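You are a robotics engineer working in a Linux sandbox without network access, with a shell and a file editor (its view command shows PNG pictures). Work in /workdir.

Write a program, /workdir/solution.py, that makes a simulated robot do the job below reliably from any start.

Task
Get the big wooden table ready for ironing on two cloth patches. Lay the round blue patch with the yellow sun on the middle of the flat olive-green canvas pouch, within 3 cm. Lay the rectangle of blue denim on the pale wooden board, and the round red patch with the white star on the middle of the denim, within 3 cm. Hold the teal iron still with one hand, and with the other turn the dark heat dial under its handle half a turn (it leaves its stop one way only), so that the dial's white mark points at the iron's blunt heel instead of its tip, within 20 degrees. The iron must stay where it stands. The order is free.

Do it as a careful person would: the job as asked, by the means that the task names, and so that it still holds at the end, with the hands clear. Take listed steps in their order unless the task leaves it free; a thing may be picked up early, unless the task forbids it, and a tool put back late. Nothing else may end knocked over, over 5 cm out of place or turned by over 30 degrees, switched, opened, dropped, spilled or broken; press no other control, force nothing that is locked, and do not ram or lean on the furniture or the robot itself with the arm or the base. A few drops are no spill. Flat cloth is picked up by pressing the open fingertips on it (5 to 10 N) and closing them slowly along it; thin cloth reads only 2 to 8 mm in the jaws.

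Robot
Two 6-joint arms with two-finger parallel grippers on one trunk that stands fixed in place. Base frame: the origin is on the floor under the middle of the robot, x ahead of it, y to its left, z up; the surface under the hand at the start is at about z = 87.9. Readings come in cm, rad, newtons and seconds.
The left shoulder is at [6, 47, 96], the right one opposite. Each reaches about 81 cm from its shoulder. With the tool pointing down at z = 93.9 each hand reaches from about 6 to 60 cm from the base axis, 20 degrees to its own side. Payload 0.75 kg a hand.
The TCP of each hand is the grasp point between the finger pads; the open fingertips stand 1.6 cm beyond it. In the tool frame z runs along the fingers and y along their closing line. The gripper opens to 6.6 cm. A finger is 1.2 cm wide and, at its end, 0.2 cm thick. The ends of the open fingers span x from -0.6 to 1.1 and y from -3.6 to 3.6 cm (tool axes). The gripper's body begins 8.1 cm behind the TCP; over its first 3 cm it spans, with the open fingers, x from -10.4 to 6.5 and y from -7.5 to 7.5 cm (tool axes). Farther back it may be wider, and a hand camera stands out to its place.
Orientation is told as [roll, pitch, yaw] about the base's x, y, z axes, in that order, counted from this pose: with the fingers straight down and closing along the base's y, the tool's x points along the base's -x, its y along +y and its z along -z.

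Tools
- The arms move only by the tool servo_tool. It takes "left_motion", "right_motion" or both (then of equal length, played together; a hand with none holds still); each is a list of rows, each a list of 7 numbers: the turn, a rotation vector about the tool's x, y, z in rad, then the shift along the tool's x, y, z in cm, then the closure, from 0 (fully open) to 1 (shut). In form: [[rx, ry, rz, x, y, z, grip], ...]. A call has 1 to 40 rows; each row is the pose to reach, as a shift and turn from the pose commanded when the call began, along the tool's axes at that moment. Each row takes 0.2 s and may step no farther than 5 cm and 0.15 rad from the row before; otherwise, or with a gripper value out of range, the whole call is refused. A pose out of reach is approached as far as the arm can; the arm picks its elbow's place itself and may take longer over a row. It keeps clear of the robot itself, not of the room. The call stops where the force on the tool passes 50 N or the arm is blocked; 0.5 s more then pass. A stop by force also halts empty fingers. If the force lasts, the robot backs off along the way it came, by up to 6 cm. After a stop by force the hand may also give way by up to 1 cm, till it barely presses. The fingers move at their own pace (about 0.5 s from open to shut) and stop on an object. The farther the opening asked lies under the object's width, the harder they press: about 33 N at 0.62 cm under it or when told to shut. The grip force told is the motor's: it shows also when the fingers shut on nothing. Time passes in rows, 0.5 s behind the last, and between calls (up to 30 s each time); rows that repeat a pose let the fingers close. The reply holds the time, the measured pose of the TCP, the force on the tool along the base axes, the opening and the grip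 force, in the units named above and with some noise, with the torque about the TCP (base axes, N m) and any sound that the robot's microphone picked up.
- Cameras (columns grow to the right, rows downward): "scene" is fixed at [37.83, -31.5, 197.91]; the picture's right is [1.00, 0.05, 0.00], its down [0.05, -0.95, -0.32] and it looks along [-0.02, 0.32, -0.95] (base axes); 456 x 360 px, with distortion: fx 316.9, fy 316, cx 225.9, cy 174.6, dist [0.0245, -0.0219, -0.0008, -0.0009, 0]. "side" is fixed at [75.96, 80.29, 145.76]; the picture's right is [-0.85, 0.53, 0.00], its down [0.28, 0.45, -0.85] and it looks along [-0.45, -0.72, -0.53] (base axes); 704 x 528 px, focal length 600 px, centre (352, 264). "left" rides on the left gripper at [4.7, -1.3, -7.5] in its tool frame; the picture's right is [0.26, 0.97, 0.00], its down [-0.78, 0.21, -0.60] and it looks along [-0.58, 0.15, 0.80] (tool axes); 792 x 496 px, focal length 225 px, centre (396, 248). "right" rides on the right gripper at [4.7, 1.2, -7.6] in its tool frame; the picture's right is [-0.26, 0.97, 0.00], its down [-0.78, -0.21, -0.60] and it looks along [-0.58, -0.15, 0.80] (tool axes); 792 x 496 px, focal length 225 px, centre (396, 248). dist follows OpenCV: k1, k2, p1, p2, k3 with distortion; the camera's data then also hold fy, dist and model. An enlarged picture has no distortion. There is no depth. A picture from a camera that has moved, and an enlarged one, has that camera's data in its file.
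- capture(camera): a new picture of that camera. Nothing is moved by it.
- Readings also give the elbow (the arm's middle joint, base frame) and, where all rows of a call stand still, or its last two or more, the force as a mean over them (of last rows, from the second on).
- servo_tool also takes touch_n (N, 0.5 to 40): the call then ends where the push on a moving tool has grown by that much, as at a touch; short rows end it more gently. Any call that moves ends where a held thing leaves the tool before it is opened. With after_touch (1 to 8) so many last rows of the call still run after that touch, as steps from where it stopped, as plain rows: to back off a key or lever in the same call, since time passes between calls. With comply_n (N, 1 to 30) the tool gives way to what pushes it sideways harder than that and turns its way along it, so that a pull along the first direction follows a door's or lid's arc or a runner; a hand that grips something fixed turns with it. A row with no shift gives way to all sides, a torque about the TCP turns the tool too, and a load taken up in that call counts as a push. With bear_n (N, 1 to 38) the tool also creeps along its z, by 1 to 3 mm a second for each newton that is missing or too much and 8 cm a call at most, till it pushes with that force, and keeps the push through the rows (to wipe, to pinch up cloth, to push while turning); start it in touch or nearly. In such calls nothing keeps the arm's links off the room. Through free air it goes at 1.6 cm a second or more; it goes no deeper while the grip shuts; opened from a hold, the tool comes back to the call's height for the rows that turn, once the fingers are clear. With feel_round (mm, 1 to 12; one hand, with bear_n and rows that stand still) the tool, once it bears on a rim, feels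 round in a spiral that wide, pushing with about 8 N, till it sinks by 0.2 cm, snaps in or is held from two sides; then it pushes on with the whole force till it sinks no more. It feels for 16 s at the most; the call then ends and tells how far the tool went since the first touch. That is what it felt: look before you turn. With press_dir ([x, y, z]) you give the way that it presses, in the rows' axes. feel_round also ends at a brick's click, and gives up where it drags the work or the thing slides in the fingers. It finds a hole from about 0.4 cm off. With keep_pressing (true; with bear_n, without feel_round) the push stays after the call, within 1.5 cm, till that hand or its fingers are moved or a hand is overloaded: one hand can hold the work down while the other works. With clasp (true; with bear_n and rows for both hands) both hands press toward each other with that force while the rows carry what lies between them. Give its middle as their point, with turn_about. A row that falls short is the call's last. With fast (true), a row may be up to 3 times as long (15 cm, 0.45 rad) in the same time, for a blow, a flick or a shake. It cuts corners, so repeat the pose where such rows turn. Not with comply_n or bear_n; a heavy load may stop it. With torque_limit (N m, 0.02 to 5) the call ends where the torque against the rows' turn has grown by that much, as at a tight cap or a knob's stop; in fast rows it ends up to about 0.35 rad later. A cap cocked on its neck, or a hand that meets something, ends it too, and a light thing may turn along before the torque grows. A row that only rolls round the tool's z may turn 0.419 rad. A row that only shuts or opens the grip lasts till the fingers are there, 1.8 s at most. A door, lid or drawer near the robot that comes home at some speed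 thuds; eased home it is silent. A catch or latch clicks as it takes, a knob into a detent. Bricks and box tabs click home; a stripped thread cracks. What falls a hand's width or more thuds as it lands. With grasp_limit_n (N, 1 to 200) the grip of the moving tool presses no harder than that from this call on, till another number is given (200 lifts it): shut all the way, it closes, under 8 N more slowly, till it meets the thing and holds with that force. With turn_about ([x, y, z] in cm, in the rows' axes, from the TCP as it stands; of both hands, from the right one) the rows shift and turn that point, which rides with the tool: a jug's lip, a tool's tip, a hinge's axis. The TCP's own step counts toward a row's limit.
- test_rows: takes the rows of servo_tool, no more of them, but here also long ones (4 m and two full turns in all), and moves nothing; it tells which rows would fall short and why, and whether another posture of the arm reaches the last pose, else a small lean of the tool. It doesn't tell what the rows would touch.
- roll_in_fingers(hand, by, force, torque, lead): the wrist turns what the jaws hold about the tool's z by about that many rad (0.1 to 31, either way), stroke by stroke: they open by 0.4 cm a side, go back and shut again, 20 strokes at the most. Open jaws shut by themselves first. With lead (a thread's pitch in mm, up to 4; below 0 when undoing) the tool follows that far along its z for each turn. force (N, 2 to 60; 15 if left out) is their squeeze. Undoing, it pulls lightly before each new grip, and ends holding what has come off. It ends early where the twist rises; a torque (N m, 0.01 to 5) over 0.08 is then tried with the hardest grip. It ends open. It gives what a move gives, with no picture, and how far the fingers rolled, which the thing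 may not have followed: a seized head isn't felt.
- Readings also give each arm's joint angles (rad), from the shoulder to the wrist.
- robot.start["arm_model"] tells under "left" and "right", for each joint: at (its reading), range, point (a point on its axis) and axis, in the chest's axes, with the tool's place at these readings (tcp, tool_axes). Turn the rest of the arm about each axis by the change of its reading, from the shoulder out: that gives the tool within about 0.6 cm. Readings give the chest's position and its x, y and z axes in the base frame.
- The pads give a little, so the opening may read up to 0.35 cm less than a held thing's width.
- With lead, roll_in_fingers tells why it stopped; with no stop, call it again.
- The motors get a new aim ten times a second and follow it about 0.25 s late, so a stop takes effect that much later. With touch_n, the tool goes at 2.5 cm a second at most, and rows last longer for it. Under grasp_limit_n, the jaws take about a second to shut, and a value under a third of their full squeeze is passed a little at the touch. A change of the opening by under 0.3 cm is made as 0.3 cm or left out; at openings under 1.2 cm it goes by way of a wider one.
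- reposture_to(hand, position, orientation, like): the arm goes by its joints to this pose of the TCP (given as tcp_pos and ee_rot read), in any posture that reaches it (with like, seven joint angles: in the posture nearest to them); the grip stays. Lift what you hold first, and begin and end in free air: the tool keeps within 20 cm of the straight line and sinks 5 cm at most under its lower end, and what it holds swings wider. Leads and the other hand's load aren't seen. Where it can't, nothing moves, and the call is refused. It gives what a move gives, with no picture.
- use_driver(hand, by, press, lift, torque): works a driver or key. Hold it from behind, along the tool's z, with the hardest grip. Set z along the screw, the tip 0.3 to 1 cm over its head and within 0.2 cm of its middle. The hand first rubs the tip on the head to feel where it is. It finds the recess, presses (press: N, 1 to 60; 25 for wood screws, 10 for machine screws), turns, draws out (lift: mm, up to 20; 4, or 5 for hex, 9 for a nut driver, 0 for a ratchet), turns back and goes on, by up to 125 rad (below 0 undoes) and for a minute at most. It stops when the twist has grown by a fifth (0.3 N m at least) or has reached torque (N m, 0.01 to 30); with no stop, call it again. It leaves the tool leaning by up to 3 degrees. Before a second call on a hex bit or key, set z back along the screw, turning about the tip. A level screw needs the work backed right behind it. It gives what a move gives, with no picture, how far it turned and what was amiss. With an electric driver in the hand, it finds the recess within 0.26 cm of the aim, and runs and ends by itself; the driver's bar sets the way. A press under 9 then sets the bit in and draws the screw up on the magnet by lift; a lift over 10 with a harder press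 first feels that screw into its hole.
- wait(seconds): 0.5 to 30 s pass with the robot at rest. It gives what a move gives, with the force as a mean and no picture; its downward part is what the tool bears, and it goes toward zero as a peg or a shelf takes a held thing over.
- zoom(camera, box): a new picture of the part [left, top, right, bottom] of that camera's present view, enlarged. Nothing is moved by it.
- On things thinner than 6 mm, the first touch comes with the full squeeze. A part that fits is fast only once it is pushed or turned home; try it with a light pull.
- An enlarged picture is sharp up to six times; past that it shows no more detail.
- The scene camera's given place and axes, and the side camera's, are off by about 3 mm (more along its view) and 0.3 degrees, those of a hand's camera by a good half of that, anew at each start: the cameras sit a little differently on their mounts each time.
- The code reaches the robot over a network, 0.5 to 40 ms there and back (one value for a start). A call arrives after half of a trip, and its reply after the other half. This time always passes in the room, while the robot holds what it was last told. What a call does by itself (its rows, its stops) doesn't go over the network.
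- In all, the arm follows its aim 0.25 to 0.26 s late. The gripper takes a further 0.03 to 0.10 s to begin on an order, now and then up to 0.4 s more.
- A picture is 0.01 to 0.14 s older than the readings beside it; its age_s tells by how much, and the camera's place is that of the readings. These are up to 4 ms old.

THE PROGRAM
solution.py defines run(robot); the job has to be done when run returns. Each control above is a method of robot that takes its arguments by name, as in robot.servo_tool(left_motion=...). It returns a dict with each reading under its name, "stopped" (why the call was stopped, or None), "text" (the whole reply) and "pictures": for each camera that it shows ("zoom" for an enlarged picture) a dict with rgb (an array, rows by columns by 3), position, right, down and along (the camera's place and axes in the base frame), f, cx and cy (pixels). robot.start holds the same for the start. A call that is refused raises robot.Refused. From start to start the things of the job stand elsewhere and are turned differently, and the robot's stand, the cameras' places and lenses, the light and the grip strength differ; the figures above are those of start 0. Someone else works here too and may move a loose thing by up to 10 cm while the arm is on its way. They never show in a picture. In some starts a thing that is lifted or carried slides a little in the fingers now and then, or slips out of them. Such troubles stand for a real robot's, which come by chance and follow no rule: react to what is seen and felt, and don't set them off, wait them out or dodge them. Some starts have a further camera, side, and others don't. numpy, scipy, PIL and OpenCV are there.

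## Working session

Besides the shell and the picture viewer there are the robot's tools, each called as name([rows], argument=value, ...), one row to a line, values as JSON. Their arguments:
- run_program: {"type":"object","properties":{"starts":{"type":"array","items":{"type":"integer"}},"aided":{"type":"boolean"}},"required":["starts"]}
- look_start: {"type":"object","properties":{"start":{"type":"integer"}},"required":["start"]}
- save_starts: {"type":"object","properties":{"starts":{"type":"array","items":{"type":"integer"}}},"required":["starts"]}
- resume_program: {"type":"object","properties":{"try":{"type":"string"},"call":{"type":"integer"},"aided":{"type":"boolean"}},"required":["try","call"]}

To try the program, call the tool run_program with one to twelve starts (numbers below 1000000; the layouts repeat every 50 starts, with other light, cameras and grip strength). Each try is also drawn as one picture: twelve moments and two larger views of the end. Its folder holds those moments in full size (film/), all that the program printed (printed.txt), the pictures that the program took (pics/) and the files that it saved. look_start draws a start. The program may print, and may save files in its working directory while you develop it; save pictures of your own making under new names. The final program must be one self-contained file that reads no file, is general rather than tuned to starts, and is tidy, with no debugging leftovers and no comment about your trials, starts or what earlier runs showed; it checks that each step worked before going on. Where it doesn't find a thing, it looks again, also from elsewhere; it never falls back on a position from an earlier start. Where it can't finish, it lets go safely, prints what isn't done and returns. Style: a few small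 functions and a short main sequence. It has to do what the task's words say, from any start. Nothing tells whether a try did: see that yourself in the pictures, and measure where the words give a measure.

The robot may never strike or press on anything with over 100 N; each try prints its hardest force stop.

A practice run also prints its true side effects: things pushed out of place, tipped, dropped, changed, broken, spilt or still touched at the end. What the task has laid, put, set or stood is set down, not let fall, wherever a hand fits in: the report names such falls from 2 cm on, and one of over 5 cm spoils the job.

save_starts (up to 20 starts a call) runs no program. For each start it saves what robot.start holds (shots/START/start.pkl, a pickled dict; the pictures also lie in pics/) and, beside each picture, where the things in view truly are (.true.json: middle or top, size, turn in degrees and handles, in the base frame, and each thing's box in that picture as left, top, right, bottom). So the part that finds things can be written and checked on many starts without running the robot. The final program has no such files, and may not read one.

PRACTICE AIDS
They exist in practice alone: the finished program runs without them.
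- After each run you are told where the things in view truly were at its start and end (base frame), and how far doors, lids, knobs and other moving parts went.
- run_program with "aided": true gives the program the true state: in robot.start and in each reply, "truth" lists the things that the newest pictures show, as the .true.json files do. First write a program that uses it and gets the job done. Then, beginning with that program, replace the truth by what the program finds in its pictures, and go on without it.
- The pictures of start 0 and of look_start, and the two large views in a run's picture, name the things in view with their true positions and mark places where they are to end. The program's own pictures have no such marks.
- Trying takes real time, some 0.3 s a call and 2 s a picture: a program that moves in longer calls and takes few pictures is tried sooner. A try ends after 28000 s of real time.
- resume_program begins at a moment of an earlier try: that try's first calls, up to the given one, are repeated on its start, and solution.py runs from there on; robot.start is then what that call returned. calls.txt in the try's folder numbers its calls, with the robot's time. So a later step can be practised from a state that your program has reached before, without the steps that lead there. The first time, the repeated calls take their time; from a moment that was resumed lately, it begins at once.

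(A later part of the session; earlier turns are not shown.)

run_program(starts=[12,13,14,15,17,18,19,20,21,22,23,25], aided=true)

```text
start 12: the program ran to its end; ended at 485 s after 265 calls; force stops 0; side effects: none; picture: runs/051_start12/film.png
truly, at the start (base frame, cm): iron-on patch middle [36.5, 36.1, 88.1], turned -65.0 degrees; stiff canvas pouch middle [49.5, 37.2, 88.9], turned -81.0 degrees; stiffened denim cuff middle [38.3, -34.0, 88.1], turned 6.0 degrees; sanded sign board middle [54.1, -22.6, 88.9], turned -87.0 degrees; sew-on patch middle [39.6, -21.1, 88.1], turned -77.0 degrees; iron middle [48.3, 10.4, 95.5], turned 113.0 degrees; iron heat dial middle [47.7, 11.8, 95.8], turned to 0.0 degrees (shut 0.0, open 270.0)
truly, at the end (base frame, cm): iron-on patch middle [49.8, 36.9, 90.1], turned -64.0 degrees; stiff canvas pouch middle [49.5, 37.2, 88.9], turned -81.0 degrees; stiffened denim cuff middle [54.1, -22.2, 90.1], turned 47.0 degrees; sanded sign board middle [54.1, -22.6, 88.9], turned -87.0 degrees; sew-on patch middle [54.1, -22.0, 90.4], turned -80.0 degrees; iron middle [48.6, 10.6, 95.5], turned 113.0 degrees; iron heat dial middle [48.0, 12.0, 95.8], turned to 179.9 degrees (shut 0.0, open 270.0)
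truly, parts that move: iron heat dial turns from 0 (shut) to 270 (open) degrees: 0 at the start, 0 to 181.1 on the way, 179.9 at the end; yarn winder crank turns from 0 (shut) to 360 (open) degrees: 0 at the start, 0 to 0 on the way, 0 at the end; yarn winder spindle turns from 0 (shut) to 360 (open) degrees: 0 at the start, 0 to 0 on the way, 0 at the end
The table is ready for ironing.

start 13: the program ran to its end; ended at 557 s after 287 calls; force stops 0; side effects: none; picture: runs/051_start13/film.png
truly, at the start (base frame, cm): iron-on patch middle [37.5, 35.1, 87.6], turned 41.0 degrees; stiff canvas pouch middle [54.9, 42.7, 88.5], turned -74.0 degrees; stiffened denim cuff middle [36.8, -44.8, 87.6], turned 80.0 degrees; sanded sign board middle [49.1, -26.7, 88.5], turned 65.0 degrees; sew-on patch middle [33.1, -22.6, 87.6], turned -37.0 degrees; iron middle [54.9, 5.2, 95.1], turned -103.0 degrees; iron heat dial middle [54.6, 3.8, 95.4], turned to 0.0 degrees (shut 0.0, open 270.0)
truly, at the end (base frame, cm): iron-on patch middle [55.1, 42.9, 89.6], turned 64.0 degrees; stiff canvas pouch middle [54.9, 42.7, 88.5], turned -74.0 degrees; stiffened denim cuff middle [49.0, -27.2, 89.6], turned 132.0 degrees; sanded sign board middle [49.1, -26.7, 88.5], turned 65.0 degrees; sew-on patch middle [49.6, -27.1, 89.9], turned -55.0 degrees; iron middle [55.8, 4.6, 95.1], turned -104.0 degrees; iron heat dial middle [55.4, 3.2, 95.4], turned to 180.1 degrees (shut 0.0, open 270.0)
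truly, parts that move: iron heat dial turns from 0 (shut) to 270 (open) degrees: 0 at the start, 0 to 180.3 on the way, 180.1 at the end; yarn winder crank turns from 0 (shut) to 360 (open) degrees: 0 at the start, 0 to 0 on the way, 0 at the end; yarn winder spindle turns from 0 (shut) to 360 (open) degrees: 0 at the start, 0 to 0 on the way, 0 at the end; arbor press ram slides from 0 (shut) to 61 (open) mm: -0 at the start, -0 to -0 on the way, -0 at the end; bobbin winder power switch turns from 0 (shut) to 90 (open) degrees: 0 at the start, 0 to 0 on the way, 0 at the end
Setback: the blue patch is not where it was.
The table is ready for ironing.

start 14: the program ran to its end; ended at 470 s after 247 calls; force stops 0; side effects: none; picture: runs/051_start14/film.png
truly, at the start (base frame, cm): iron-on patch middle [35.1, 35.3, 87.7], turned 109.0 degrees; stiff canvas pouch middle [39.4, 49.6, 88.6], turned -113.0 degrees; stiffened denim cuff middle [27.0, -27.1, 87.7], turned -179.0 degrees; sanded sign board middle [44.9, -17.9, 88.6], turned -95.0 degrees; sew-on patch middle [29.2, -11.4, 87.7], turned -72.0 degrees; iron middle [38.0, 11.5, 95.2], turned -62.0 degrees; iron heat dial middle [38.7, 10.2, 95.5], turned to 0.0 degrees (shut 0.0, open 270.0); thread cone middle [58.3, -48.2, 93.3], turned -145.0 degrees; yarn core middle [56.9, -41.1, 90.1], turned -95.0 degrees; yarn core middle [57.4, -35.1, 90.1], turned -95.0 degrees; thread cone middle [63.0, 16.6, 93.3], turned 109.0 degrees; thread cone middle [62.2, 7.6, 93.3], turned 22.0 degrees; yarn core middle [58.0, -29.1, 90.1], turned -95.0 degrees; wound bobbin middle [62.9, 26.0, 88.5], turned -95.0 degrees
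truly, at the end (base frame, cm): iron-on patch middle [40.2, 50.0, 89.7], turned 135.0 degrees; stiff canvas pouch middle [39.4, 49.6, 88.6], turned -113.0 degrees; stiffened denim cuff middle [44.6, -17.9, 89.7], turned -129.0 degrees; sanded sign board middle [44.9, -17.9, 88.6], turned -95.0 degrees; sew-on patch middle [44.9, -17.9, 90.0], turned -97.0 degrees; iron middle [37.6, 11.2, 95.2], turned -63.0 degrees; iron heat dial middle [38.3, 9.9, 95.5], turned to 180.2 degrees (shut 0.0, open 270.0)
truly, parts that move: iron heat dial turns from 0 (shut) to 270 (open) degrees: 0 at the start, 0 to 185.6 on the way, 180.2 at the end; yarn winder crank turns from 0 (shut) to 360 (open) degrees: 0 at the start, 0 to 0 on the way, 0 at the end; yarn winder spindle turns from 0 (shut) to 360 (open) degrees: 0 at the start, 0 to 0 on the way, 0 at the end; arbor press ram slides from 0 (shut) to 61 (open) mm: -0 at the start, -0 to -0 on the way, -0 at the end
The table is ready for ironing.

start 15: the program ran to its end; ended at 517 s after 290 calls; force stops 0; side effects: none; picture: runs/051_start15/film.png
truly, at the start (base frame, cm): iron-on patch middle [47.9, 21.4, 88.0], turned 139.0 degrees; stiff canvas pouch middle [61.8, 31.5, 88.9], turned -91.0 degrees; stiffened denim cuff middle [41.6, -32.0, 88.0], turned -77.0 degrees; sanded sign board middle [57.9, -37.4, 88.9], turned -95.0 degrees; sew-on patch middle [41.6, -15.5, 88.0], turned -71.0 degrees; iron middle [53.8, 1.8, 95.4], turned 159.0 degrees; iron heat dial middle [52.4, 2.4, 95.8], turned to 0.0 degrees (shut 0.0, open 270.0)
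truly, at the end (base frame, cm): iron-on patch middle [61.5, 31.7, 90.0], turned 16.0 degrees; stiff canvas pouch middle [61.8, 31.5, 88.9], turned -91.0 degrees; stiffened denim cuff middle [57.8, -37.8, 90.0], turned -64.0 degrees; sanded sign board middle [57.9, -37.4, 88.9], turned -95.0 degrees; sew-on patch middle [58.0, -38.2, 90.3], turned -125.0 degrees; iron middle [53.7, 1.6, 95.4], turned 159.0 degrees; iron heat dial middle [52.3, 2.1, 95.8], turned to 180.3 degrees (shut 0.0, open 270.0)
truly, parts that move: iron heat dial turns from 0 (shut) to 270 (open) degrees: 0 at the start, 0 to 180.9 on the way, 180.3 at the end; yarn winder crank turns from 0 (shut) to 360 (open) degrees: 0 at the start, 0 to 0 on the way, 0 at the end; bobbin winder power switch turns from 0 (shut) to 90 (open) degrees: 0 at the start, 0 to 0 on the way, 0 at the end
The table is ready for ironing.

start 17: the program ran to its end; ended at 606 s after 309 calls; force stops 0; side effects: none; picture: runs/051_start17/film.png
truly, at the start (base frame, cm): iron-on patch middle [43.9, 45.2, 89.1], turned -89.0 degrees; stiff canvas pouch middle [54.4, 33.5, 90.0], turned -95.0 degrees; stiffened denim cuff middle [33.4, -25.4, 89.1], turned -115.0 degrees; sanded sign board middle [49.2, -24.3, 90.0], turned -95.0 degrees; sew-on patch middle [33.3, -12.8, 89.1], turned 46.0 degrees; iron middle [49.7, 5.5, 96.5], turned -107.0 degrees; iron heat dial middle [49.3, 4.0, 96.9], turned to 0.0 degrees (shut 0.0, open 270.0); yarn core middle [61.2, -47.5, 91.5], turned -95.0 degrees; thread cone middle [62.6, -54.6, 94.7], turned -146.0 degrees; yarn core middle [61.8, -41.5, 91.5], turned -95.0 degrees; yarn core middle [62.3, -35.5, 91.5], turned -95.0 degrees
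truly, at the end (base frame, cm): iron-on patch middle [54.0, 33.1, 91.1], turned -90.0 degrees; stiff canvas pouch middle [54.3, 33.5, 90.0], turned -95.0 degrees; stiffened denim cuff middle [49.8, -24.2, 91.1], turned -91.0 degrees; sanded sign board middle [49.2, -24.3, 90.0], turned -95.0 degrees; sew-on patch middle [50.3, -24.5, 91.4], turned 30.0 degrees; iron middle [49.8, 5.3, 96.5], turned -107.0 degrees; iron heat dial middle [49.3, 3.8, 96.9], turned to 179.8 degrees (shut 0.0, open 270.0)
truly, parts that move: iron heat dial turns from 0 (shut) to 270 (open) degrees: 0 at the start, 0 to 182 on the way, 179.8 at the end; yarn winder crank turns from 0 (shut) to 360 (open) degrees: 0 at the start, 0 to 0 on the way, 0 at the end
Setback: the iron is not where it was.
Setback: the blue patch is not where it was.
The table is ready for ironing.

start 18: the program ran to its end; ended at 474 s after 251 calls; force stops 0; side effects: none; picture: runs/051_start18/film.png
truly, at the start (base frame, cm): iron-on patch middle [33.4, 42.4, 87.8], turned -160.0 degrees; stiff canvas pouch middle [46.4, 56.8, 88.6], turned -6.0 degrees; stiffened denim cuff middle [33.8, -28.4, 87.8], turned 103.0 degrees; sanded sign board middle [49.7, -13.7, 88.6], turned -91.0 degrees; sew-on patch middle [34.5, -7.6, 87.8], turned -79.0 degrees; iron middle [40.5, 18.6, 95.2], turned -162.0 degrees; iron heat dial middle [39.1, 18.1, 95.5], turned to 0.0 degrees (shut 0.0, open 270.0); thread cone middle [65.1, -43.0, 93.4], turned -142.0 degrees; yarn core middle [63.2, -36.0, 90.1], turned -91.0 degrees
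truly, at the end (base frame, cm): iron-on patch middle [46.8, 57.0, 89.8], turned -141.0 degrees; stiff canvas pouch middle [46.4, 56.8, 88.6], turned -6.0 degrees; stiffened denim cuff middle [49.0, -14.3, 89.8], turned 129.0 degrees; sanded sign board middle [49.7, -13.7, 88.6], turned -91.0 degrees; sew-on patch middle [49.0, -14.8, 90.1], turned -90.0 degrees; iron middle [40.4, 19.5, 95.2], turned -158.0 degrees; iron heat dial middle [39.1, 18.9, 95.5], turned to 179.9 degrees (shut 0.0, open 270.0)
truly, parts that move: iron heat dial turns from 0 (shut) to 270 (open) degrees: 0 at the start, 0 to 181.4 on the way, 179.9 at the end; yarn winder crank turns from 0 (shut) to 360 (open) degrees: 0 at the start, 0 to 0 on the way, 0 at the end; yarn winder spindle turns from 0 (shut) to 360 (open) degrees: 0 at the start, 0 to 0 on the way, 0 at the end
The table is ready for ironing.

start 19: the program ran to its end; ended at 577 s after 344 calls; force stops 0; side effects: none; picture: runs/051_start19/film.png
truly, at the start (base frame, cm): iron-on patch middle [38.9, 47.8, 87.7], turned -143.0 degrees; stiff canvas pouch middle [47.4, 35.2, 88.6], turned -174.0 degrees; stiffened denim cuff middle [36.7, -26.7, 87.7], turned -16.0 degrees; sanded sign board middle [51.1, -21.7, 88.6], turned -91.0 degrees; sew-on patch middle [34.1, -12.3, 87.7], turned 93.0 degrees; iron middle [43.8, 6.5, 95.1], turned -40.0 degrees; iron heat dial middle [44.9, 5.6, 95.5], turned to 0.0 degrees (shut 0.0, open 270.0); yarn core middle [64.9, -43.9, 90.1], turned -91.0 degrees; thread cone middle [66.8, -50.9, 93.3], turned -141.0 degrees; thread cone middle [66.4, 14.1, 93.3], turned 113.0 degrees; yarn core middle [65.0, -37.9, 90.1], turned -91.0 degrees
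truly, at the end (base frame, cm): iron-on patch middle [46.9, 35.7, 89.7], turned -176.0 degrees; stiff canvas pouch middle [47.3, 34.9, 88.6], turned -175.0 degrees; stiffened denim cuff middle [51.1, -21.6, 89.7], turned 1.0 degrees; sanded sign board middle [51.1, -21.7, 88.6], turned -91.0 degrees; sew-on patch middle [51.4, -21.9, 90.0], turned 61.0 degrees; iron middle [44.4, 7.3, 95.1], turned -47.0 degrees; iron heat dial middle [45.4, 6.2, 95.5], turned to 180.1 degrees (shut 0.0, open 270.0)
truly, parts that move: iron heat dial turns from 0 (shut) to 270 (open) degrees: 0 at the start, 0 to 180.3 on the way, 180.1 at the end; bobbin winder power switch turns from 0 (shut) to 90 (open) degrees: 0 at the start, 0 to 0 on the way, 0 at the end; yarn winder crank turns from 0 (shut) to 360 (open) degrees: 0 at the start, 0 to 0 on the way, 0 at the end; yarn winder spindle turns from 0 (shut) to 360 (open) degrees: 0 at the start, 0 to 0 on the way, 0 at the end
Setback: the left arm was stopped: stopped in row 10 (left hand): the held thing left the tool; the commanded pose is now the measured one.
The table is ready for ironing.

start 20: the program ran to its end; ended at 492 s after 267 calls; force stops 0; side effects: none; picture: runs/051_start20/film.png
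truly, at the start (base frame, cm): iron-on patch middle [33.2, 43.8, 88.0], turned -101.0 degrees; stiff canvas pouch middle [46.3, 37.6, 88.8], turned 95.0 degrees; stiffened denim cuff middle [34.2, -28.3, 88.0], turned 26.0 degrees; sanded sign board middle [48.5, -19.3, 88.8], turned -92.0 degrees; sew-on patch middle [35.5, -15.5, 88.0], turned -14.0 degrees; iron middle [41.5, 13.1, 95.4], turned 14.0 degrees; iron heat dial middle [42.9, 13.4, 95.7], turned to 0.0 degrees (shut 0.0, open 270.0); thread cone middle [65.4, -45.6, 93.6], turned -138.0 degrees; thread cone middle [62.0, 19.4, 93.6], turned 116.0 degrees; yarn core middle [63.1, -38.6, 90.3], turned -88.0 degrees; wound bobbin middle [60.6, 28.7, 88.8], turned -88.0 degrees; yarn core middle [62.9, -32.6, 90.3], turned -88.0 degrees; thread cone middle [62.3, 10.4, 93.6], turned 29.0 degrees; steel bobbin middle [60.5, 32.3, 88.8], turned -88.0 degrees
truly, at the end (base frame, cm): iron-on patch middle [46.7, 37.7, 90.0], turned -104.0 degrees; stiff canvas pouch middle [46.3, 37.5, 88.8], turned 95.0 degrees; stiffened denim cuff middle [48.7, -19.7, 90.0], turned 53.0 degrees; sanded sign board middle [48.7, -19.3, 88.8], turned -92.0 degrees; sew-on patch middle [49.4, -20.1, 90.3], turned -40.0 degrees; iron middle [41.8, 12.9, 95.4], turned 15.0 degrees; iron heat dial middle [43.2, 13.3, 95.7], turned to 180.2 degrees (shut 0.0, open 270.0); leather label middle [55.2, 66.1, 88.0], turned -88.0 degrees; leather label middle [55.5, 57.6, 88.0], turned -88.0 degrees; badge blank with artwork middle [55.0, 75.5, 88.6], turned -88.0 degrees
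truly, parts that move: iron heat dial turns from 0 (shut) to 270 (open) degrees: 0 at the start, 0 to 180.4 on the way, 180.2 at the end; yarn winder crank turns from 0 (shut) to 360 (open) degrees: 0 at the start, 0 to 0 on the way, 0 at the end; yarn winder spindle turns from 0 (shut) to 360 (open) degrees: 0 at the start, 0 to 0 on the way, 0 at the end; arbor press ram slides from 0 (shut) to 61 (open) mm: -0 at the start, -0 to -0 on the way, -0 at the end
The table is ready for ironing.

start 21: the program ran to its end; ended at 478 s after 256 calls; force stops 0; side effects: none; picture: runs/051_start21/film.png
truly, at the start (base frame, cm): iron-on patch middle [33.2, 32.2, 88.5], turned -98.0 degrees; stiff canvas pouch middle [46.3, 38.9, 89.4], turned 103.0 degrees; stiffened denim cuff middle [39.3, -36.7, 88.5], turned 17.0 degrees; sanded sign board middle [53.9, -22.8, 89.4], turned -85.0 degrees; sew-on patch middle [36.3, -20.1, 88.5], turned -23.0 degrees; iron middle [44.4, 12.7, 95.9], turned -157.0 degrees; iron heat dial middle [43.0, 12.1, 96.3], turned to 0.0 degrees (shut 0.0, open 270.0)
truly, at the end (base frame, cm): iron-on patch middle [46.1, 39.0, 90.5], turned -67.0 degrees; stiff canvas pouch middle [46.3, 38.9, 89.4], turned 103.0 degrees; stiffened denim cuff middle [53.7, -22.5, 90.5], turned 47.0 degrees; sanded sign board middle [53.9, -22.8, 89.4], turned -85.0 degrees; sew-on patch middle [54.2, -22.6, 90.8], turned -26.0 degrees; iron middle [44.0, 13.3, 95.9], turned -155.0 degrees; iron heat dial middle [42.6, 12.7, 96.3], turned to 180.2 degrees (shut 0.0, open 270.0); badge blank with artwork middle [55.7, 70.3, 89.1], turned -85.0 degrees; leather label middle [56.4, 60.8, 88.5], turned -85.0 degrees
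truly, parts that move: iron heat dial turns from 0 (shut) to 270 (open) degrees: 0 at the start, 0 to 180.5 on the way, 180.2 at the end
The table is ready for ironing.

start 22: the program ran to its end; ended at 495 s after 286 calls; force stops 0; side effects: none; picture: runs/051_start22/film.png
truly, at the start (base frame, cm): iron-on patch middle [33.5, 38.7, 87.3], turned -20.0 degrees; stiff canvas pouch middle [50.4, 42.1, 88.2], turned -98.0 degrees; stiffened denim cuff middle [37.2, -22.2, 87.3], turned -57.0 degrees; sanded sign board middle [53.1, -18.8, 88.2], turned -88.0 degrees; sew-on patch middle [35.9, -10.1, 87.3], turned -42.0 degrees; iron middle [43.1, 19.7, 94.7], turned 1.0 degrees; iron heat dial middle [44.6, 19.7, 95.1], turned to 0.0 degrees (shut 0.0, open 270.0)
truly, at the end (base frame, cm): iron-on patch middle [51.4, 42.1, 89.3], turned -23.0 degrees; stiff canvas pouch middle [50.4, 42.1, 88.2], turned -98.0 degrees; stiffened denim cuff middle [53.5, -18.7, 89.3], turned -59.0 degrees; sanded sign board middle [53.2, -18.7, 88.2], turned -87.0 degrees; sew-on patch middle [53.9, -18.7, 89.6], turned -58.0 degrees; iron middle [43.1, 19.7, 94.7], turned 0.0 degrees; iron heat dial middle [44.6, 19.7, 95.1], turned to 179.9 degrees (shut 0.0, open 270.0)
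truly, parts that move: iron heat dial turns from 0 (shut) to 270 (open) degrees: 0 at the start, 0 to 181.4 on the way, 179.9 at the end; yarn winder crank turns from 0 (shut) to 360 (open) degrees: 0 at the start, 0 to 0 on the way, 0 at the end
Setback: the left arm was stopped: stopped in row 9 (left hand): the held thing left the tool; the commanded pose is now the measured one.
The table is ready for ironing.

start 23: the program ran to its end; ended at 525 s after 274 calls; force stops 0; side effects: none; picture: runs/051_start23/film.png
truly, at the start (base frame, cm): iron-on patch middle [37.8, 31.8, 88.0], turned -146.0 degrees; stiff canvas pouch middle [46.8, 44.1, 88.8], turned -177.0 degrees; stiffened denim cuff middle [39.2, -37.1, 88.0], turned 173.0 degrees; sanded sign board middle [52.9, -27.9, 88.8], turned 89.0 degrees; sew-on patch middle [36.1, -16.3, 88.0], turned 142.0 degrees; iron middle [41.1, 9.4, 95.4], turned 79.0 degrees; iron heat dial middle [41.4, 10.9, 95.7], turned to 0.0 degrees (shut 0.0, open 270.0)
truly, at the end (base frame, cm): iron-on patch middle [46.7, 44.4, 90.0], turned -119.0 degrees; stiff canvas pouch middle [46.8, 44.2, 88.8], turned -177.0 degrees; stiffened denim cuff middle [53.2, -27.6, 90.0], turned 178.0 degrees; sanded sign board middle [52.9, -27.9, 88.8], turned 89.0 degrees; sew-on patch middle [53.8, -27.7, 90.3], turned 100.0 degrees; iron middle [41.2, 8.7, 95.4], turned 78.0 degrees; iron heat dial middle [41.5, 10.1, 95.7], turned to 180.2 degrees (shut 0.0, open 270.0)
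truly, parts that move: iron heat dial turns from 0 (shut) to 270 (open) degrees: 0 at the start, 0 to 180.5 on the way, 180.2 at the end; yarn winder crank turns from 0 (shut) to 360 (open) degrees: 0 at the start, 0 to 0 on the way, 0 at the end
The table is ready for ironing.

start 25: the program ran to its end; ended at 575 s after 314 calls; force stops 0; side effects: none; picture: runs/051_start25/film.png
truly, at the start (base frame, cm): iron-on patch middle [36.1, 32.0, 88.8], turned 63.0 degrees; stiff canvas pouch middle [47.6, 39.0, 89.6], turned 87.0 degrees; stiffened denim cuff middle [38.4, -38.4, 88.8], turned -87.0 degrees; sanded sign board middle [53.4, -25.8, 89.6], turned 98.0 degrees; sew-on patch middle [33.3, -15.8, 88.8], turned 132.0 degrees; iron middle [44.4, 5.1, 96.2], turned 20.0 degrees; iron heat dial middle [45.8, 5.6, 96.5], turned to 0.0 degrees (shut 0.0, open 270.0)
truly, at the end (base frame, cm): iron-on patch middle [48.0, 38.8, 90.8], turned 59.0 degrees; stiff canvas pouch middle [47.9, 39.1, 89.6], turned 89.0 degrees; stiffened denim cuff middle [53.3, -26.8, 90.8], turned -48.0 degrees; sanded sign board middle [53.4, -25.8, 89.6], turned 98.0 degrees; sew-on patch middle [54.0, -27.3, 91.1], turned 100.0 degrees; iron middle [44.2, 5.4, 96.2], turned 20.0 degrees; iron heat dial middle [45.6, 5.9, 96.5], turned to 180.2 degrees (shut 0.0, open 270.0)
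truly, parts that move: iron heat dial turns from 0 (shut) to 270 (open) degrees: 0 at the start, 0 to 180.4 on the way, 180.2 at the end; yarn winder crank turns from 0 (shut) to 360 (open) degrees: 0 at the start, 0 to 0 on the way, 0 at the end; bobbin winder start button slides from 0 (shut) to 4 (open) mm: -0 at the start, -0 to -0 on the way, -0 at the end; yarn winder spindle turns from 0 (shut) to 360 (open) degrees: 0 at the start, 0 to 0 on the way, 0 at the end
Setback: the blue patch is not in the jaws, which read 0.0 cm.
The table is ready for ironing.
```

```bash
cd /workdir && wc -l src/*.py && cat src/a_geometry.py src/b_vision.py
```

```text
  220 src/a_geometry.py
  224 src/b_vision.py
  207 src/c_arm.py
  185 src/d_work.py
   64 src/e_patch.py
  178 src/f_denim.py
   25 src/f_nudge.py
  113 src/g_dial.py
   58 src/h_main.py
 1274 total
"""Lay out two patches and a piece of denim for ironing, and turn the iron's heat dial.

Lengths are in cm, angles in rad, and poses are 4 x 4 matrices in the base frame.
"""
import copy
import itertools

import cv2
import numpy as np
from numpy.linalg import inv, norm
from scipy.optimize import linprog
from scipy.spatial import ConvexHull
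from scipy.spatial.transform import Rotation


class Setback(Exception):
    """A step did not go as it should and has to be started again."""


class Moved(Setback):
    """A thing is not where it was last seen."""


# ---------------------------------------------------------------- geometry

UP = np.array([0.0, 0.0, 1.0])


def about_y(angle):
    c, s = np.cos(angle), np.sin(angle)
    return np.array([[c, 0, s], [0, 1, 0], [-s, 0, c]])


def about_z(angle):
    c, s = np.cos(angle), np.sin(angle)
    return np.array([[c, -s, 0], [s, c, 0], [0, 0, 1]])


def toward(heading):
    return about_z(heading)[:, 0]


def heading_of(vector):
    return np.arctan2(vector[1], vector[0])


def wrapped(angle, period=2 * np.pi):
    return (angle + period / 2) % period - period / 2


def frame(axes, at, point=(0, 0, 0)):
    """The pose with these axes that has its own `point` at `at`."""
    pose = np.eye(4)
    pose[:3, :3], pose[:3, 3] = axes, at - axes @ point
    return pose


def shifted(pose, by):
    return frame(pose[:3, :3], pose[:3, 3] + by)


def placed(pose, points):
    return np.asarray(points) @ pose[:3, :3].T + pose[:3, 3]


def turn_of(pose):
    return Rotation.from_matrix(pose[:3, :3]).as_rotvec()


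def way(start, end):
    """How far apart two poses are; a turn counts as the way that it makes the wrist go."""
    return max(norm((end - start)[:3, 3]), 18 * norm(turn_of(inv(start) @ end)))


def between(start, end, share, point=(0, 0, 0)):
    """A pose on the way between two others, on which their `point` goes straight."""
    turn = Rotation.from_rotvec(share * turn_of(inv(start) @ end)).as_matrix()
    return frame(start[:3, :3] @ turn, placed(start + share * (end - start), point), point)


def eased(count):
    """Shares of a way that begins and ends slowly."""
    return (1 - np.cos(np.pi * np.arange(1, count + 1) / count)) / 2


# ---------------------------------------------------------------- the things

def ring(radius, z, x=0.0, y=0.0):
    return np.array([radius * toward(a) + (x, y, z) for a in np.arange(24) * np.pi / 12])


def ball(radius, z=0.0, x=0.0):
    return np.vstack([ring(radius * np.cos(a), z + radius * np.sin(a), x) for a in np.linspace(-1.5, 1.5, 9)])


def slab(length, width, *heights):
    return np.array(list(itertools.product((-length / 2, length / 2), (-width / 2, width / 2), heights)))


DIAL_X, DIAL_FOOT, DIAL_TOP = 1.5, 7.55, 8.3
HANDLE = np.array([(1.96, 6.3, -6.95), (1.74, 10.9, -5.8), (1.46, 12.6, -4.3),
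                   (1.33, 13.3, 8.6), (1.65, 10.9, 11.6), (1.92, 7.6, 11.9)])  # radius, z, x


def iron_parts():
    """The iron's convex parts with their colours; its x runs from the tip to the heel."""
    half = np.array([(-13.8, 0, 1.5), (-12.1, 1.25, 0.75), (-6.7, 3.15, 0.75), (-1.6, 4.35, 0.55), (4, 5.4, 0.8),
                     (9, 5.7, 0.55), (14.1, 5.5, 1.45), (-12, 0, 4.5), (-8, 2.1, 4), (-2, 3.7, 4.55),
                     (14, 5.15, 4.85), (-8, 0, 7.5), (0.4, 1.7, 7.6), (2.2, 3.25, 6.85), (13.55, 4.1, 7.1)])
    knots = [ring(*HANDLE[0]), *(ball(*knot) for knot in HANDLE[1:-1]), ring(*HANDLE[-1])]
    parts = [("teal", [half, half * (1, -1, 1)]),
             ("dark", [ring(2.03, DIAL_FOOT, DIAL_X), ring(1.93, DIAL_TOP - 0.1, DIAL_X)])]
    parts += [("white", pair) for pair in zip(knots, knots[1:])]
    parts += [("dark", [ring(0.55, 13.7, -4, y), ring(0.55, 14.5, -4, y)]) for y in (-0.83, 0.83)]
    return [(colour, np.vstack(points)) for colour, points in parts]


PATCH_RADIUS, BASE_HEIGHT = 3.6, 2.0
DISC = np.vstack([ring(PATCH_RADIUS - 0.1, 0.03), ring(PATCH_RADIUS, 0.15), ring(PATCH_RADIUS - 0.1, 0.3)])
SHAPES = {
    "iron": iron_parts(),
    "pouch": [("olive", np.vstack([ball(0.8) + corner for corner in slab(15.4, 10.4, 0.8, 1.2)]))],
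    "board": [("pale", slab(24, 14, 1.95, 2))],
    "denim": [("blue", slab(11, 8.5, 0, 0.3))],
    "blue patch": [("blue", DISC)],
    "red patch": [("red", DISC)],
}
BASES = {"blue patch": ("pouch",), "denim": ("board",), "red patch": ("board", "denim")}  # from the bottom up
HULLS = {name: [ConvexHull(points).equations for _, points in parts] for name, parts in SHAPES.items()}
FOOTPRINTS = {name: ConvexHull(parts[0][1][:, :2]) for name, parts in SHAPES.items()}

# Mixes of a view's channels in which each colour stands out from what lies round it.
TINTS = {"blue": (-1, 0, 1, 0), "red": (1, -1, 0, 0), "olive": (-1.6, 1.6, -0.6, 0), "pale": (-1.6, 3, -1.1, 0),
         "teal": (-1.6, 1.6, 0, 0), "white": (0.7, -0.3, 0.9, 0), "dark": (-1, 0.4, 0, 0), "wood": (0, 0, 0, 1)}


def outside(planes, points):
    """How far the points lie outside a convex hull, given by its planes."""
    return (points @ planes[:, :-1].T + planes[:, -1]).max(-1)


class Thing:
    """Something of known shape, with the middle of its foot `at` and its length along `yaw`, tilted by a matrix."""

    def __init__(self, name, at, yaw, tilt=np.eye(3)):
        self.name, self.at, self.yaw, self.tilt = name, np.array(at, float), yaw, tilt
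        self.match = self.seen = 0.0

    @property
    def pose(self):
        return frame(self.tilt @ about_z(self.yaw), self.at)

    @property
    def corners(self):
        return placed(self.pose, np.vstack([points for _, points in SHAPES[self.name]]))

    @property
    def top(self):
        return np.r_[self.at[:2], self.corners[:, 2].max()]

    @property
    def rim(self):
        return placed(self.pose, [self.extents(self.yaw + a)[0] * toward(a) for a in np.arange(60) * np.pi / 30])

    def beyond_rim(self, points):
        """How far the points lie outside it, seen from above."""
        return outside(FOOTPRINTS[self.name].equations, placed(inv(self.pose), points)[..., :2])

    def extents(self, heading):
        """How far from its middle its rim and its farthest corner lie along a heading."""
        footprint, along = FOOTPRINTS[self.name], toward(heading - self.yaw)[:2]
        return 1 / max(footprint.equations[:, :2] @ along / -footprint.equations[:, 2]), max(footprint.points @ along)

    def distance(self, points):
        return np.min([outside(hull, placed(inv(self.pose), points)) for hull in HULLS[self.name]], axis=0)

    def outline(self, view):
        """Points on its outline in a view, with their outward normals in the picture and their tints."""
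        parts = [(colour, placed(self.pose, corners)) for colour, corners in SHAPES[self.name]]
        hulls = [ConvexHull(view.project(corners), qhull_options="QJ") for _, corners in parts]
        found = []
        for i, ((colour, corners), hull) in enumerate(zip(parts, hulls)):
            loop = np.r_[hull.vertices, hull.vertices[0]]
            sides = np.diff(hull.points[loop], axis=0)
            lengths = np.clip(norm(sides, axis=1), 1e-9, 600)
            marks = np.arange(0, lengths.sum(), 4)
            k, share = np.divmod(np.interp(marks, np.r_[0, lengths.cumsum()], np.arange(len(loop))), 1)
            k = np.minimum(k.astype(int), len(sides) - 1)
            first, second = corners[loop[k]], corners[loop[k + 1]]
            points = first + share[:, None] * (second - first)
            normals = sides[k, ::-1] * (1, -1) / (norm(sides[k], axis=1, keepdims=True) + 1e-9)
            keep = np.minimum(view.depth(first), view.depth(second)) > 1
            for j, (other_colour, _) in enumerate(parts):
                if j > i or (j < i and other_colour == colour):
                    keep &= outside(hulls[j].equations, view.project(points) + normals) > 0
            found.append((points[keep], normals[keep], np.tile(TINTS[colour], (keep.sum(), 1))))
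        return [np.vstack(column) for column in zip(*found)]


class Table(Thing):
    """The table top: `at` lies on its near edge and `yaw` points across it."""

    def beyond_rim(self, points):
        return (self.at - points) @ toward(self.yaw)

    def distance(self, points):
        return np.maximum(points[..., 2] - self.at[2], self.beyond_rim(points))

    def outline(self, view):
        points = placed(self.pose, np.outer(np.arange(-55, 55, 0.35), (0, 1, 0)))
        points = points[view.depth(points) > 3]
        marks = norm(np.diff(view.project(points), axis=0), axis=1).cumsum() // 4
        points = points[np.unique(marks, return_index=True)[1]]
        along, inward = (view.project(points + toward(self.yaw + a) / 10) - view.project(points)
                         for a in (np.pi / 2, 0))
        normals = along[:, ::-1] * (1, -1) / norm(along, axis=1, keepdims=True)
        normals *= -np.sign((normals * inward).sum(1, keepdims=True))
        return points, normals, np.tile(TINTS["wood"], (len(points), 1))


# ---------------------------------------------------------------- seeing

CELL = 0.35
GRID = np.dstack(np.meshgrid(np.arange(10, 82, CELL), np.arange(-70, 76, CELL), indexing="ij"))
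CONTRASTS = {"iron": 0.4, "pouch": 0.3, "board": 0.15, "denim": 0.4, "blue patch": 0.3, "red patch": 0.2}


class View:
    """A picture, as log red, log green, log blue and warmth, with the pose of its camera."""

    def __init__(self, picture):
        axes = np.array([picture["right"], picture["down"], picture["along"]]).T
        self.pose = frame(axes, np.array(picture["position"]))
        self.focal = np.array([picture["f"], picture.get("fy", picture["f"])])
        self.centre = np.array([picture["cx"], picture["cy"]]) - 0.5
        rgb = picture["rgb"]
        self.size = np.array(rgb.shape[1::-1])
        if "dist" in picture:
            lens = np.r_[np.c_[np.diag(self.focal), self.centre], [[0, 0, 1]]]
            rgb = cv2.undistort(rgb, lens, np.array(picture["dist"], float))
        rgb = cv2.GaussianBlur(np.float32(rgb), (0, 0), 0.7)
        self.channels = np.dstack([np.log(rgb + 25), rgb @ np.float32([1.25, 0, -1]) / 200])
        top = rgb.max(2)
        black = np.float32((top < 85) & (top - rgb.min(2) < 10 + 0.2 * top))
        self.hidden = cv2.morphologyEx(black, cv2.MORPH_OPEN, np.ones((9, 9)))  # by the robot

    def depth(self, points):
        return (points - self.pose[:3, 3]) @ self.pose[:3, 2]

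    def project(self, points):
        local = placed(inv(self.pose), points)
        return local[..., :2] / np.maximum(local[..., 2:], 0.5) * self.focal + self.centre

    def colour(self, pixels):
        return cv2.remap(self.channels, np.float32(pixels), None, cv2.INTER_LINEAR, borderMode=cv2.BORDER_REPLICATE)

    def shows(self, pixels):
        """Whether the pixels lie in the picture and are not hidden."""
        return cv2.remap(self.hidden, np.float32(pixels), None, cv2.INTER_LINEAR, borderValue=1) < 0.3

    def without(self, bodies):
        """The same view, in which what these convex bodies cover counts as hidden."""
        view = copy.copy(self)
        view.hidden = self.hidden.copy()
        for corners in bodies:
            cv2.fillConvexPoly(view.hidden, cv2.convexHull(np.int32(self.project(corners).round())), 1)
        return view

    def box_round(self, points):
        """The part of the picture that holds the points, or None where they lie outside it."""
        pixels = self.project(points)
        low, high = np.clip([pixels.min(0), pixels.max(0)], 0, self.size).astype(int)
        return [*low.tolist(), *high.tolist()] if min(high - low) >= 16 else None


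def edges(view, thing, reach):
    """The outline's visible points and normals, with the offset and weight of an edge within `reach` pixels."""
    points, normals, tints = thing.outline(view)
    thing.match = thing.seen = 0.0
    if not len(points):
        return points, normals, np.zeros(0), np.zeros(0)
    steps, spacing = np.linspace(-1.4 * reach, 1.4 * reach, 29, retstep=True)
    pixels = view.project(points)[:, None] + steps[:, None] * normals[:, None]
    along = normals[:, None, ::-1] * (1, -1)
    shade = np.mean([(view.colour(pixels + k * along) * tints[:, None]).sum(2) for k in (-1.3, 0, 1.3)], axis=0)
    window = np.ones((1, 9), np.uint8)
    if isinstance(thing, Table):  # the robot's own stand may lie right behind the table's edge
        window[:, 2:] = 0
    seen = cv2.erode(np.uint8(view.shows(pixels)), window)
    if thing.name == "denim" and seen.any():  # edges between quite other colours do not count
        shade = np.maximum(shade, np.percentile(shade[seen > 0], 85) - 0.6)
    drop = cv2.filter2D(shade, -1, np.array([[1, 2, 3, 3, 0, -3, -3, -2, -1]]) / 9)
    k = (drop * seen)[:, 4:-4].argmax(1) + 4
    before, peak, after = (drop[np.arange(len(k)), k + d] for d in (-1, 0, 1))
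    offsets = steps[k] + spacing * np.clip((before - after) / (2 * (before - 2 * peak + after) - 1e-9), -1, 1)
    seen = seen[:, 14] > 0
    good = seen & (peak >= np.maximum(before, after)) & (peak > 0.03)
    thing.seen = seen.mean()
    near = abs(offsets) < np.maximum(reach / 2, 0.13 * view.focal[0] / view.depth(points))
    thing.match = (good & near).sum() / max(seen.sum(), 1)
    return points[seen], normals[seen], offsets[seen], (good * np.minimum(peak / 0.12, 1))[seen]


def fit(view, things, reaches, plays, camera_play=(1e-6, 1e-6), nudge=np.zeros(6)):
    """Move the things and the camera, each within its play, till the outlines lie on the picture's edges.

    The camera begins `nudge` plays off its place. Returns a score for how much of the outlines has found an edge.
    """
    def move(step):
        view.pose = frame(Rotation.from_rotvec(step[3:6]).as_matrix() @ view.pose[:3, :3], view.pose[:3, 3] + step[:3])
        for thing, (x, y, yaw) in zip(things, step[6:].reshape(-1, 3)):
            thing.at, thing.yaw = thing.at + (x, y, 0), thing.yaw + yaw

    play = np.r_[np.repeat(camera_play, 3), np.outer(plays, (1, 1, 0.1)).ravel()]
    total = play * np.r_[nudge, np.zeros(3 * len(things))]
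    move(total)
    for reach in reaches:
        axes, eye = view.pose[:3, :3], view.pose[:3, 3]
        past_iron = view.without(thing.corners for thing in things if thing.name == "iron")
        equations = []
        for i, thing in enumerate(things):
            points, normals, offsets, weights = edges(view if thing.name == "iron" else past_iron, thing, reach)
            local = (points - eye) @ axes
            gain = normals * view.focal / local[:, 2:]
            gain = np.c_[gain, -(gain * local[:, :2]).sum(1) / local[:, 2]] @ axes.T
            rows = np.zeros((len(points), len(play)))
            rows[:, :6] = -np.c_[gain, np.cross(points - eye, gain)]
            rows[:, 6 + 3 * i:9 + 3 * i] = np.c_[gain[:, :2], np.cross(points - thing.at, gain)[:, 2]]
            equations.append((rows, offsets, weights, np.full(len(rows), i)))
        rows, offsets, weights, owners = (np.concatenate(column) for column in zip(*equations))
        step = np.zeros(len(play))
        for scale in reach * np.array([2, 1, 0.5, 0.3, 0.3]):
            trust = weights / (1 + ((offsets - rows @ step) / scale) ** 2) ** 2 / (reach / 2) ** 2
            step = np.linalg.solve(rows.T * trust @ rows + np.diag(play ** -2),
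                                   rows.T * trust @ offsets - total / play ** 2)
        total += step
        move(step)
    return np.maximum(np.bincount(owners, trust * (reach / 2) ** 2 - 0.3), 0).sum() - 3 * norm(total / play) ** 2


def fit_hand_view(view, things, plays, camera_play):
    """The camera's pose and copies of the things, from the best of wide and narrow fits with different beginnings."""
    nudges = np.r_[np.zeros((3, 6)), 1.8 * np.eye(3, 6), -1.8 * np.eye(3, 6)]
    fits = []
    for nudge, skipped in itertools.zip_longest(nudges, (0, 4), fillvalue=2):
        camera, *copies = map(copy.copy, (view, *things))
        score = fit(camera, copies, (60, 45, 30, 20, 12, 7, 4, 4)[skipped:], plays, camera_play, nudge)
        fits.append((score, camera.pose, copies))
    return max(fits, key=lambda found: found[0])[1:]


def fit_close_up(view, thing):
    """A copy of the thing, from the best of fits that begin at its place and round it."""
    reaches = view.focal[0] / view.depth(thing.at) * np.array([1.5, 1.2, 1, 0.8, 0.8])
    copies = [Thing(thing.name, thing.at + by, thing.yaw, thing.tilt) for by in (0, *ring(1.2, 0)[::4])]
    return max(copies, key=lambda found: fit(view, [found], reaches, [2]))


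def is_plain_to_see(view, thing):
    """Whether a fitted thing has found its outline, and a patch also the emblem in its middle."""
    rings = view.colour(view.project(placed(thing.pose, [ring(0.5, 0.3), ring(2.2, 0.3)])))
    middle, field = np.median(rings @ TINTS[SHAPES[thing.name][0][0]], axis=1)
    has_outline = thing.match > (0.8 if thing.name == "denim" else 0.7) and thing.seen > 0.4
    return has_outline and (field - middle > 0.22 or not thing.name.endswith("patch"))


def from_above(view, colour, height):
    """The picture's tint on GRID at a height, and where it is seen."""
    pixels = view.project(np.dstack([GRID, np.full(GRID.shape[:2], height)]))
    return view.colour(pixels) @ np.float32(TINTS[colour]), np.float32(view.shows(pixels))


def stencils(name, yaw):
    """The cells just inside a thing's rim, and the cells that have another colour."""
    half = int((norm(SHAPES[name][0][1][:, :2], axis=1).max() + 2) / CELL)
    axis = np.arange(-half, half + 1) * CELL
    beyond = Thing(name, (0, 0, 0), yaw).beyond_rim(np.dstack(np.meshgrid(axis, axis, 0, indexing="ij")))
    inner, outer = beyond < 0, (beyond >= 0) & (beyond < 1.6)
    if name != "iron":
        inner &= beyond > -2.2
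    if name.endswith("patch"):
        outer |= beyond < -2.6
    return np.float32(inner / inner.sum()), np.float32(outer / outer.sum())


def candidates(view, name, table_height, count=3):
    """The likeliest places of a thing in a view."""
    colour, corners = SHAPES[name][0]
    shade, seen = from_above(view, colour, table_height + corners[:, 2].mean())

    def statistics(stencil):
        share, first, second = (cv2.filter2D(seen * shade ** k, -1, stencil, borderType=0) for k in range(3))
        share = np.maximum(share, 1e-3)
        return share, first / share, np.maximum(second / share - (first / share) ** 2, 0)

    def score(yaw):
        (seen_in, mean_in, spread_in), (seen_out, mean_out, spread_out) = map(statistics, stencils(name, yaw))
        step = mean_in - mean_out
        clearness = step / np.sqrt(step ** 2 + 2 * (spread_in + spread_out) + CONTRASTS[name] ** 2 / 4)
        return clearness * np.clip(np.minimum(seen_out + 0.2, seen_in) / 0.7, 0, 1)

    yaws = np.radians(np.arange(0, 360 if name == "iron" else 1 if name.endswith("patch") else 180, 7.5))
    scores, found = np.array([score(yaw) for yaw in yaws]), []
    for _ in range(count):
        k, i, j = np.unravel_index(scores.argmax(), scores.shape)
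        found.append(Thing(name, (*GRID[i, j], table_height), yaws[k]))
        scores[:, norm(GRID - GRID[i, j], axis=2) < 6] = -1
    return found


def find_table(view, height):
    """The long straight line ahead of the robot at which the wood begins."""
    shade, _ = from_above(view, "wood", height)
    rise = np.clip(cv2.filter2D(shade, -1, np.array([[-1, -1, -1, 0, 1, 1, 1]]).T / 3), -0.3, 0.6)
    columns = np.flatnonzero(abs(GRID[0, :, 1]) < 55)

    def strength(line):
        row, yaw = line
        rows = np.round(row - np.tan(yaw) * GRID[0, columns, 1] / CELL).astype(int)
        return rise[np.clip(rows, 0, len(rise) - 1), columns].mean()

    row, yaw = max(itertools.product(range(len(rise) // 2), np.arange(-0.3, 0.3, 0.005)), key=strength)
    table = Table("table", (GRID[row, 0, 0], 0, height), yaw)
    fit(view, [table], (4, 3, 3), [1])
    return table


def mark_turn(view, iron, expected):
    """How far the dial's mark is turned clockwise from the iron's tip, or None where glare hides it."""
    turns = np.radians(np.arange(-16, 290, 2))
    dial = placed(iron.pose, (DIAL_X, 0, DIAL_TOP + 0.1))

    def along_mark(aside):
        bar = np.linspace((0.9, aside, 0), (1.55, aside, 0), 9)
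        return view.colour(view.project(np.array([dial + bar @ about_z(iron.yaw + np.pi - t).T for t in turns])))

    def ridge(width):
        left, right = ((along_mark(0) - along_mark(aside))[..., 0] for aside in (width, -width))
        return np.percentile(np.minimum(left, right), 30, axis=1)

    strength = np.maximum(ridge(0.2), ridge(0.3)) / (1 + (turns - expected) ** 2)
    return turns[strength.argmax()] if strength.max() > 0.18 else None
```

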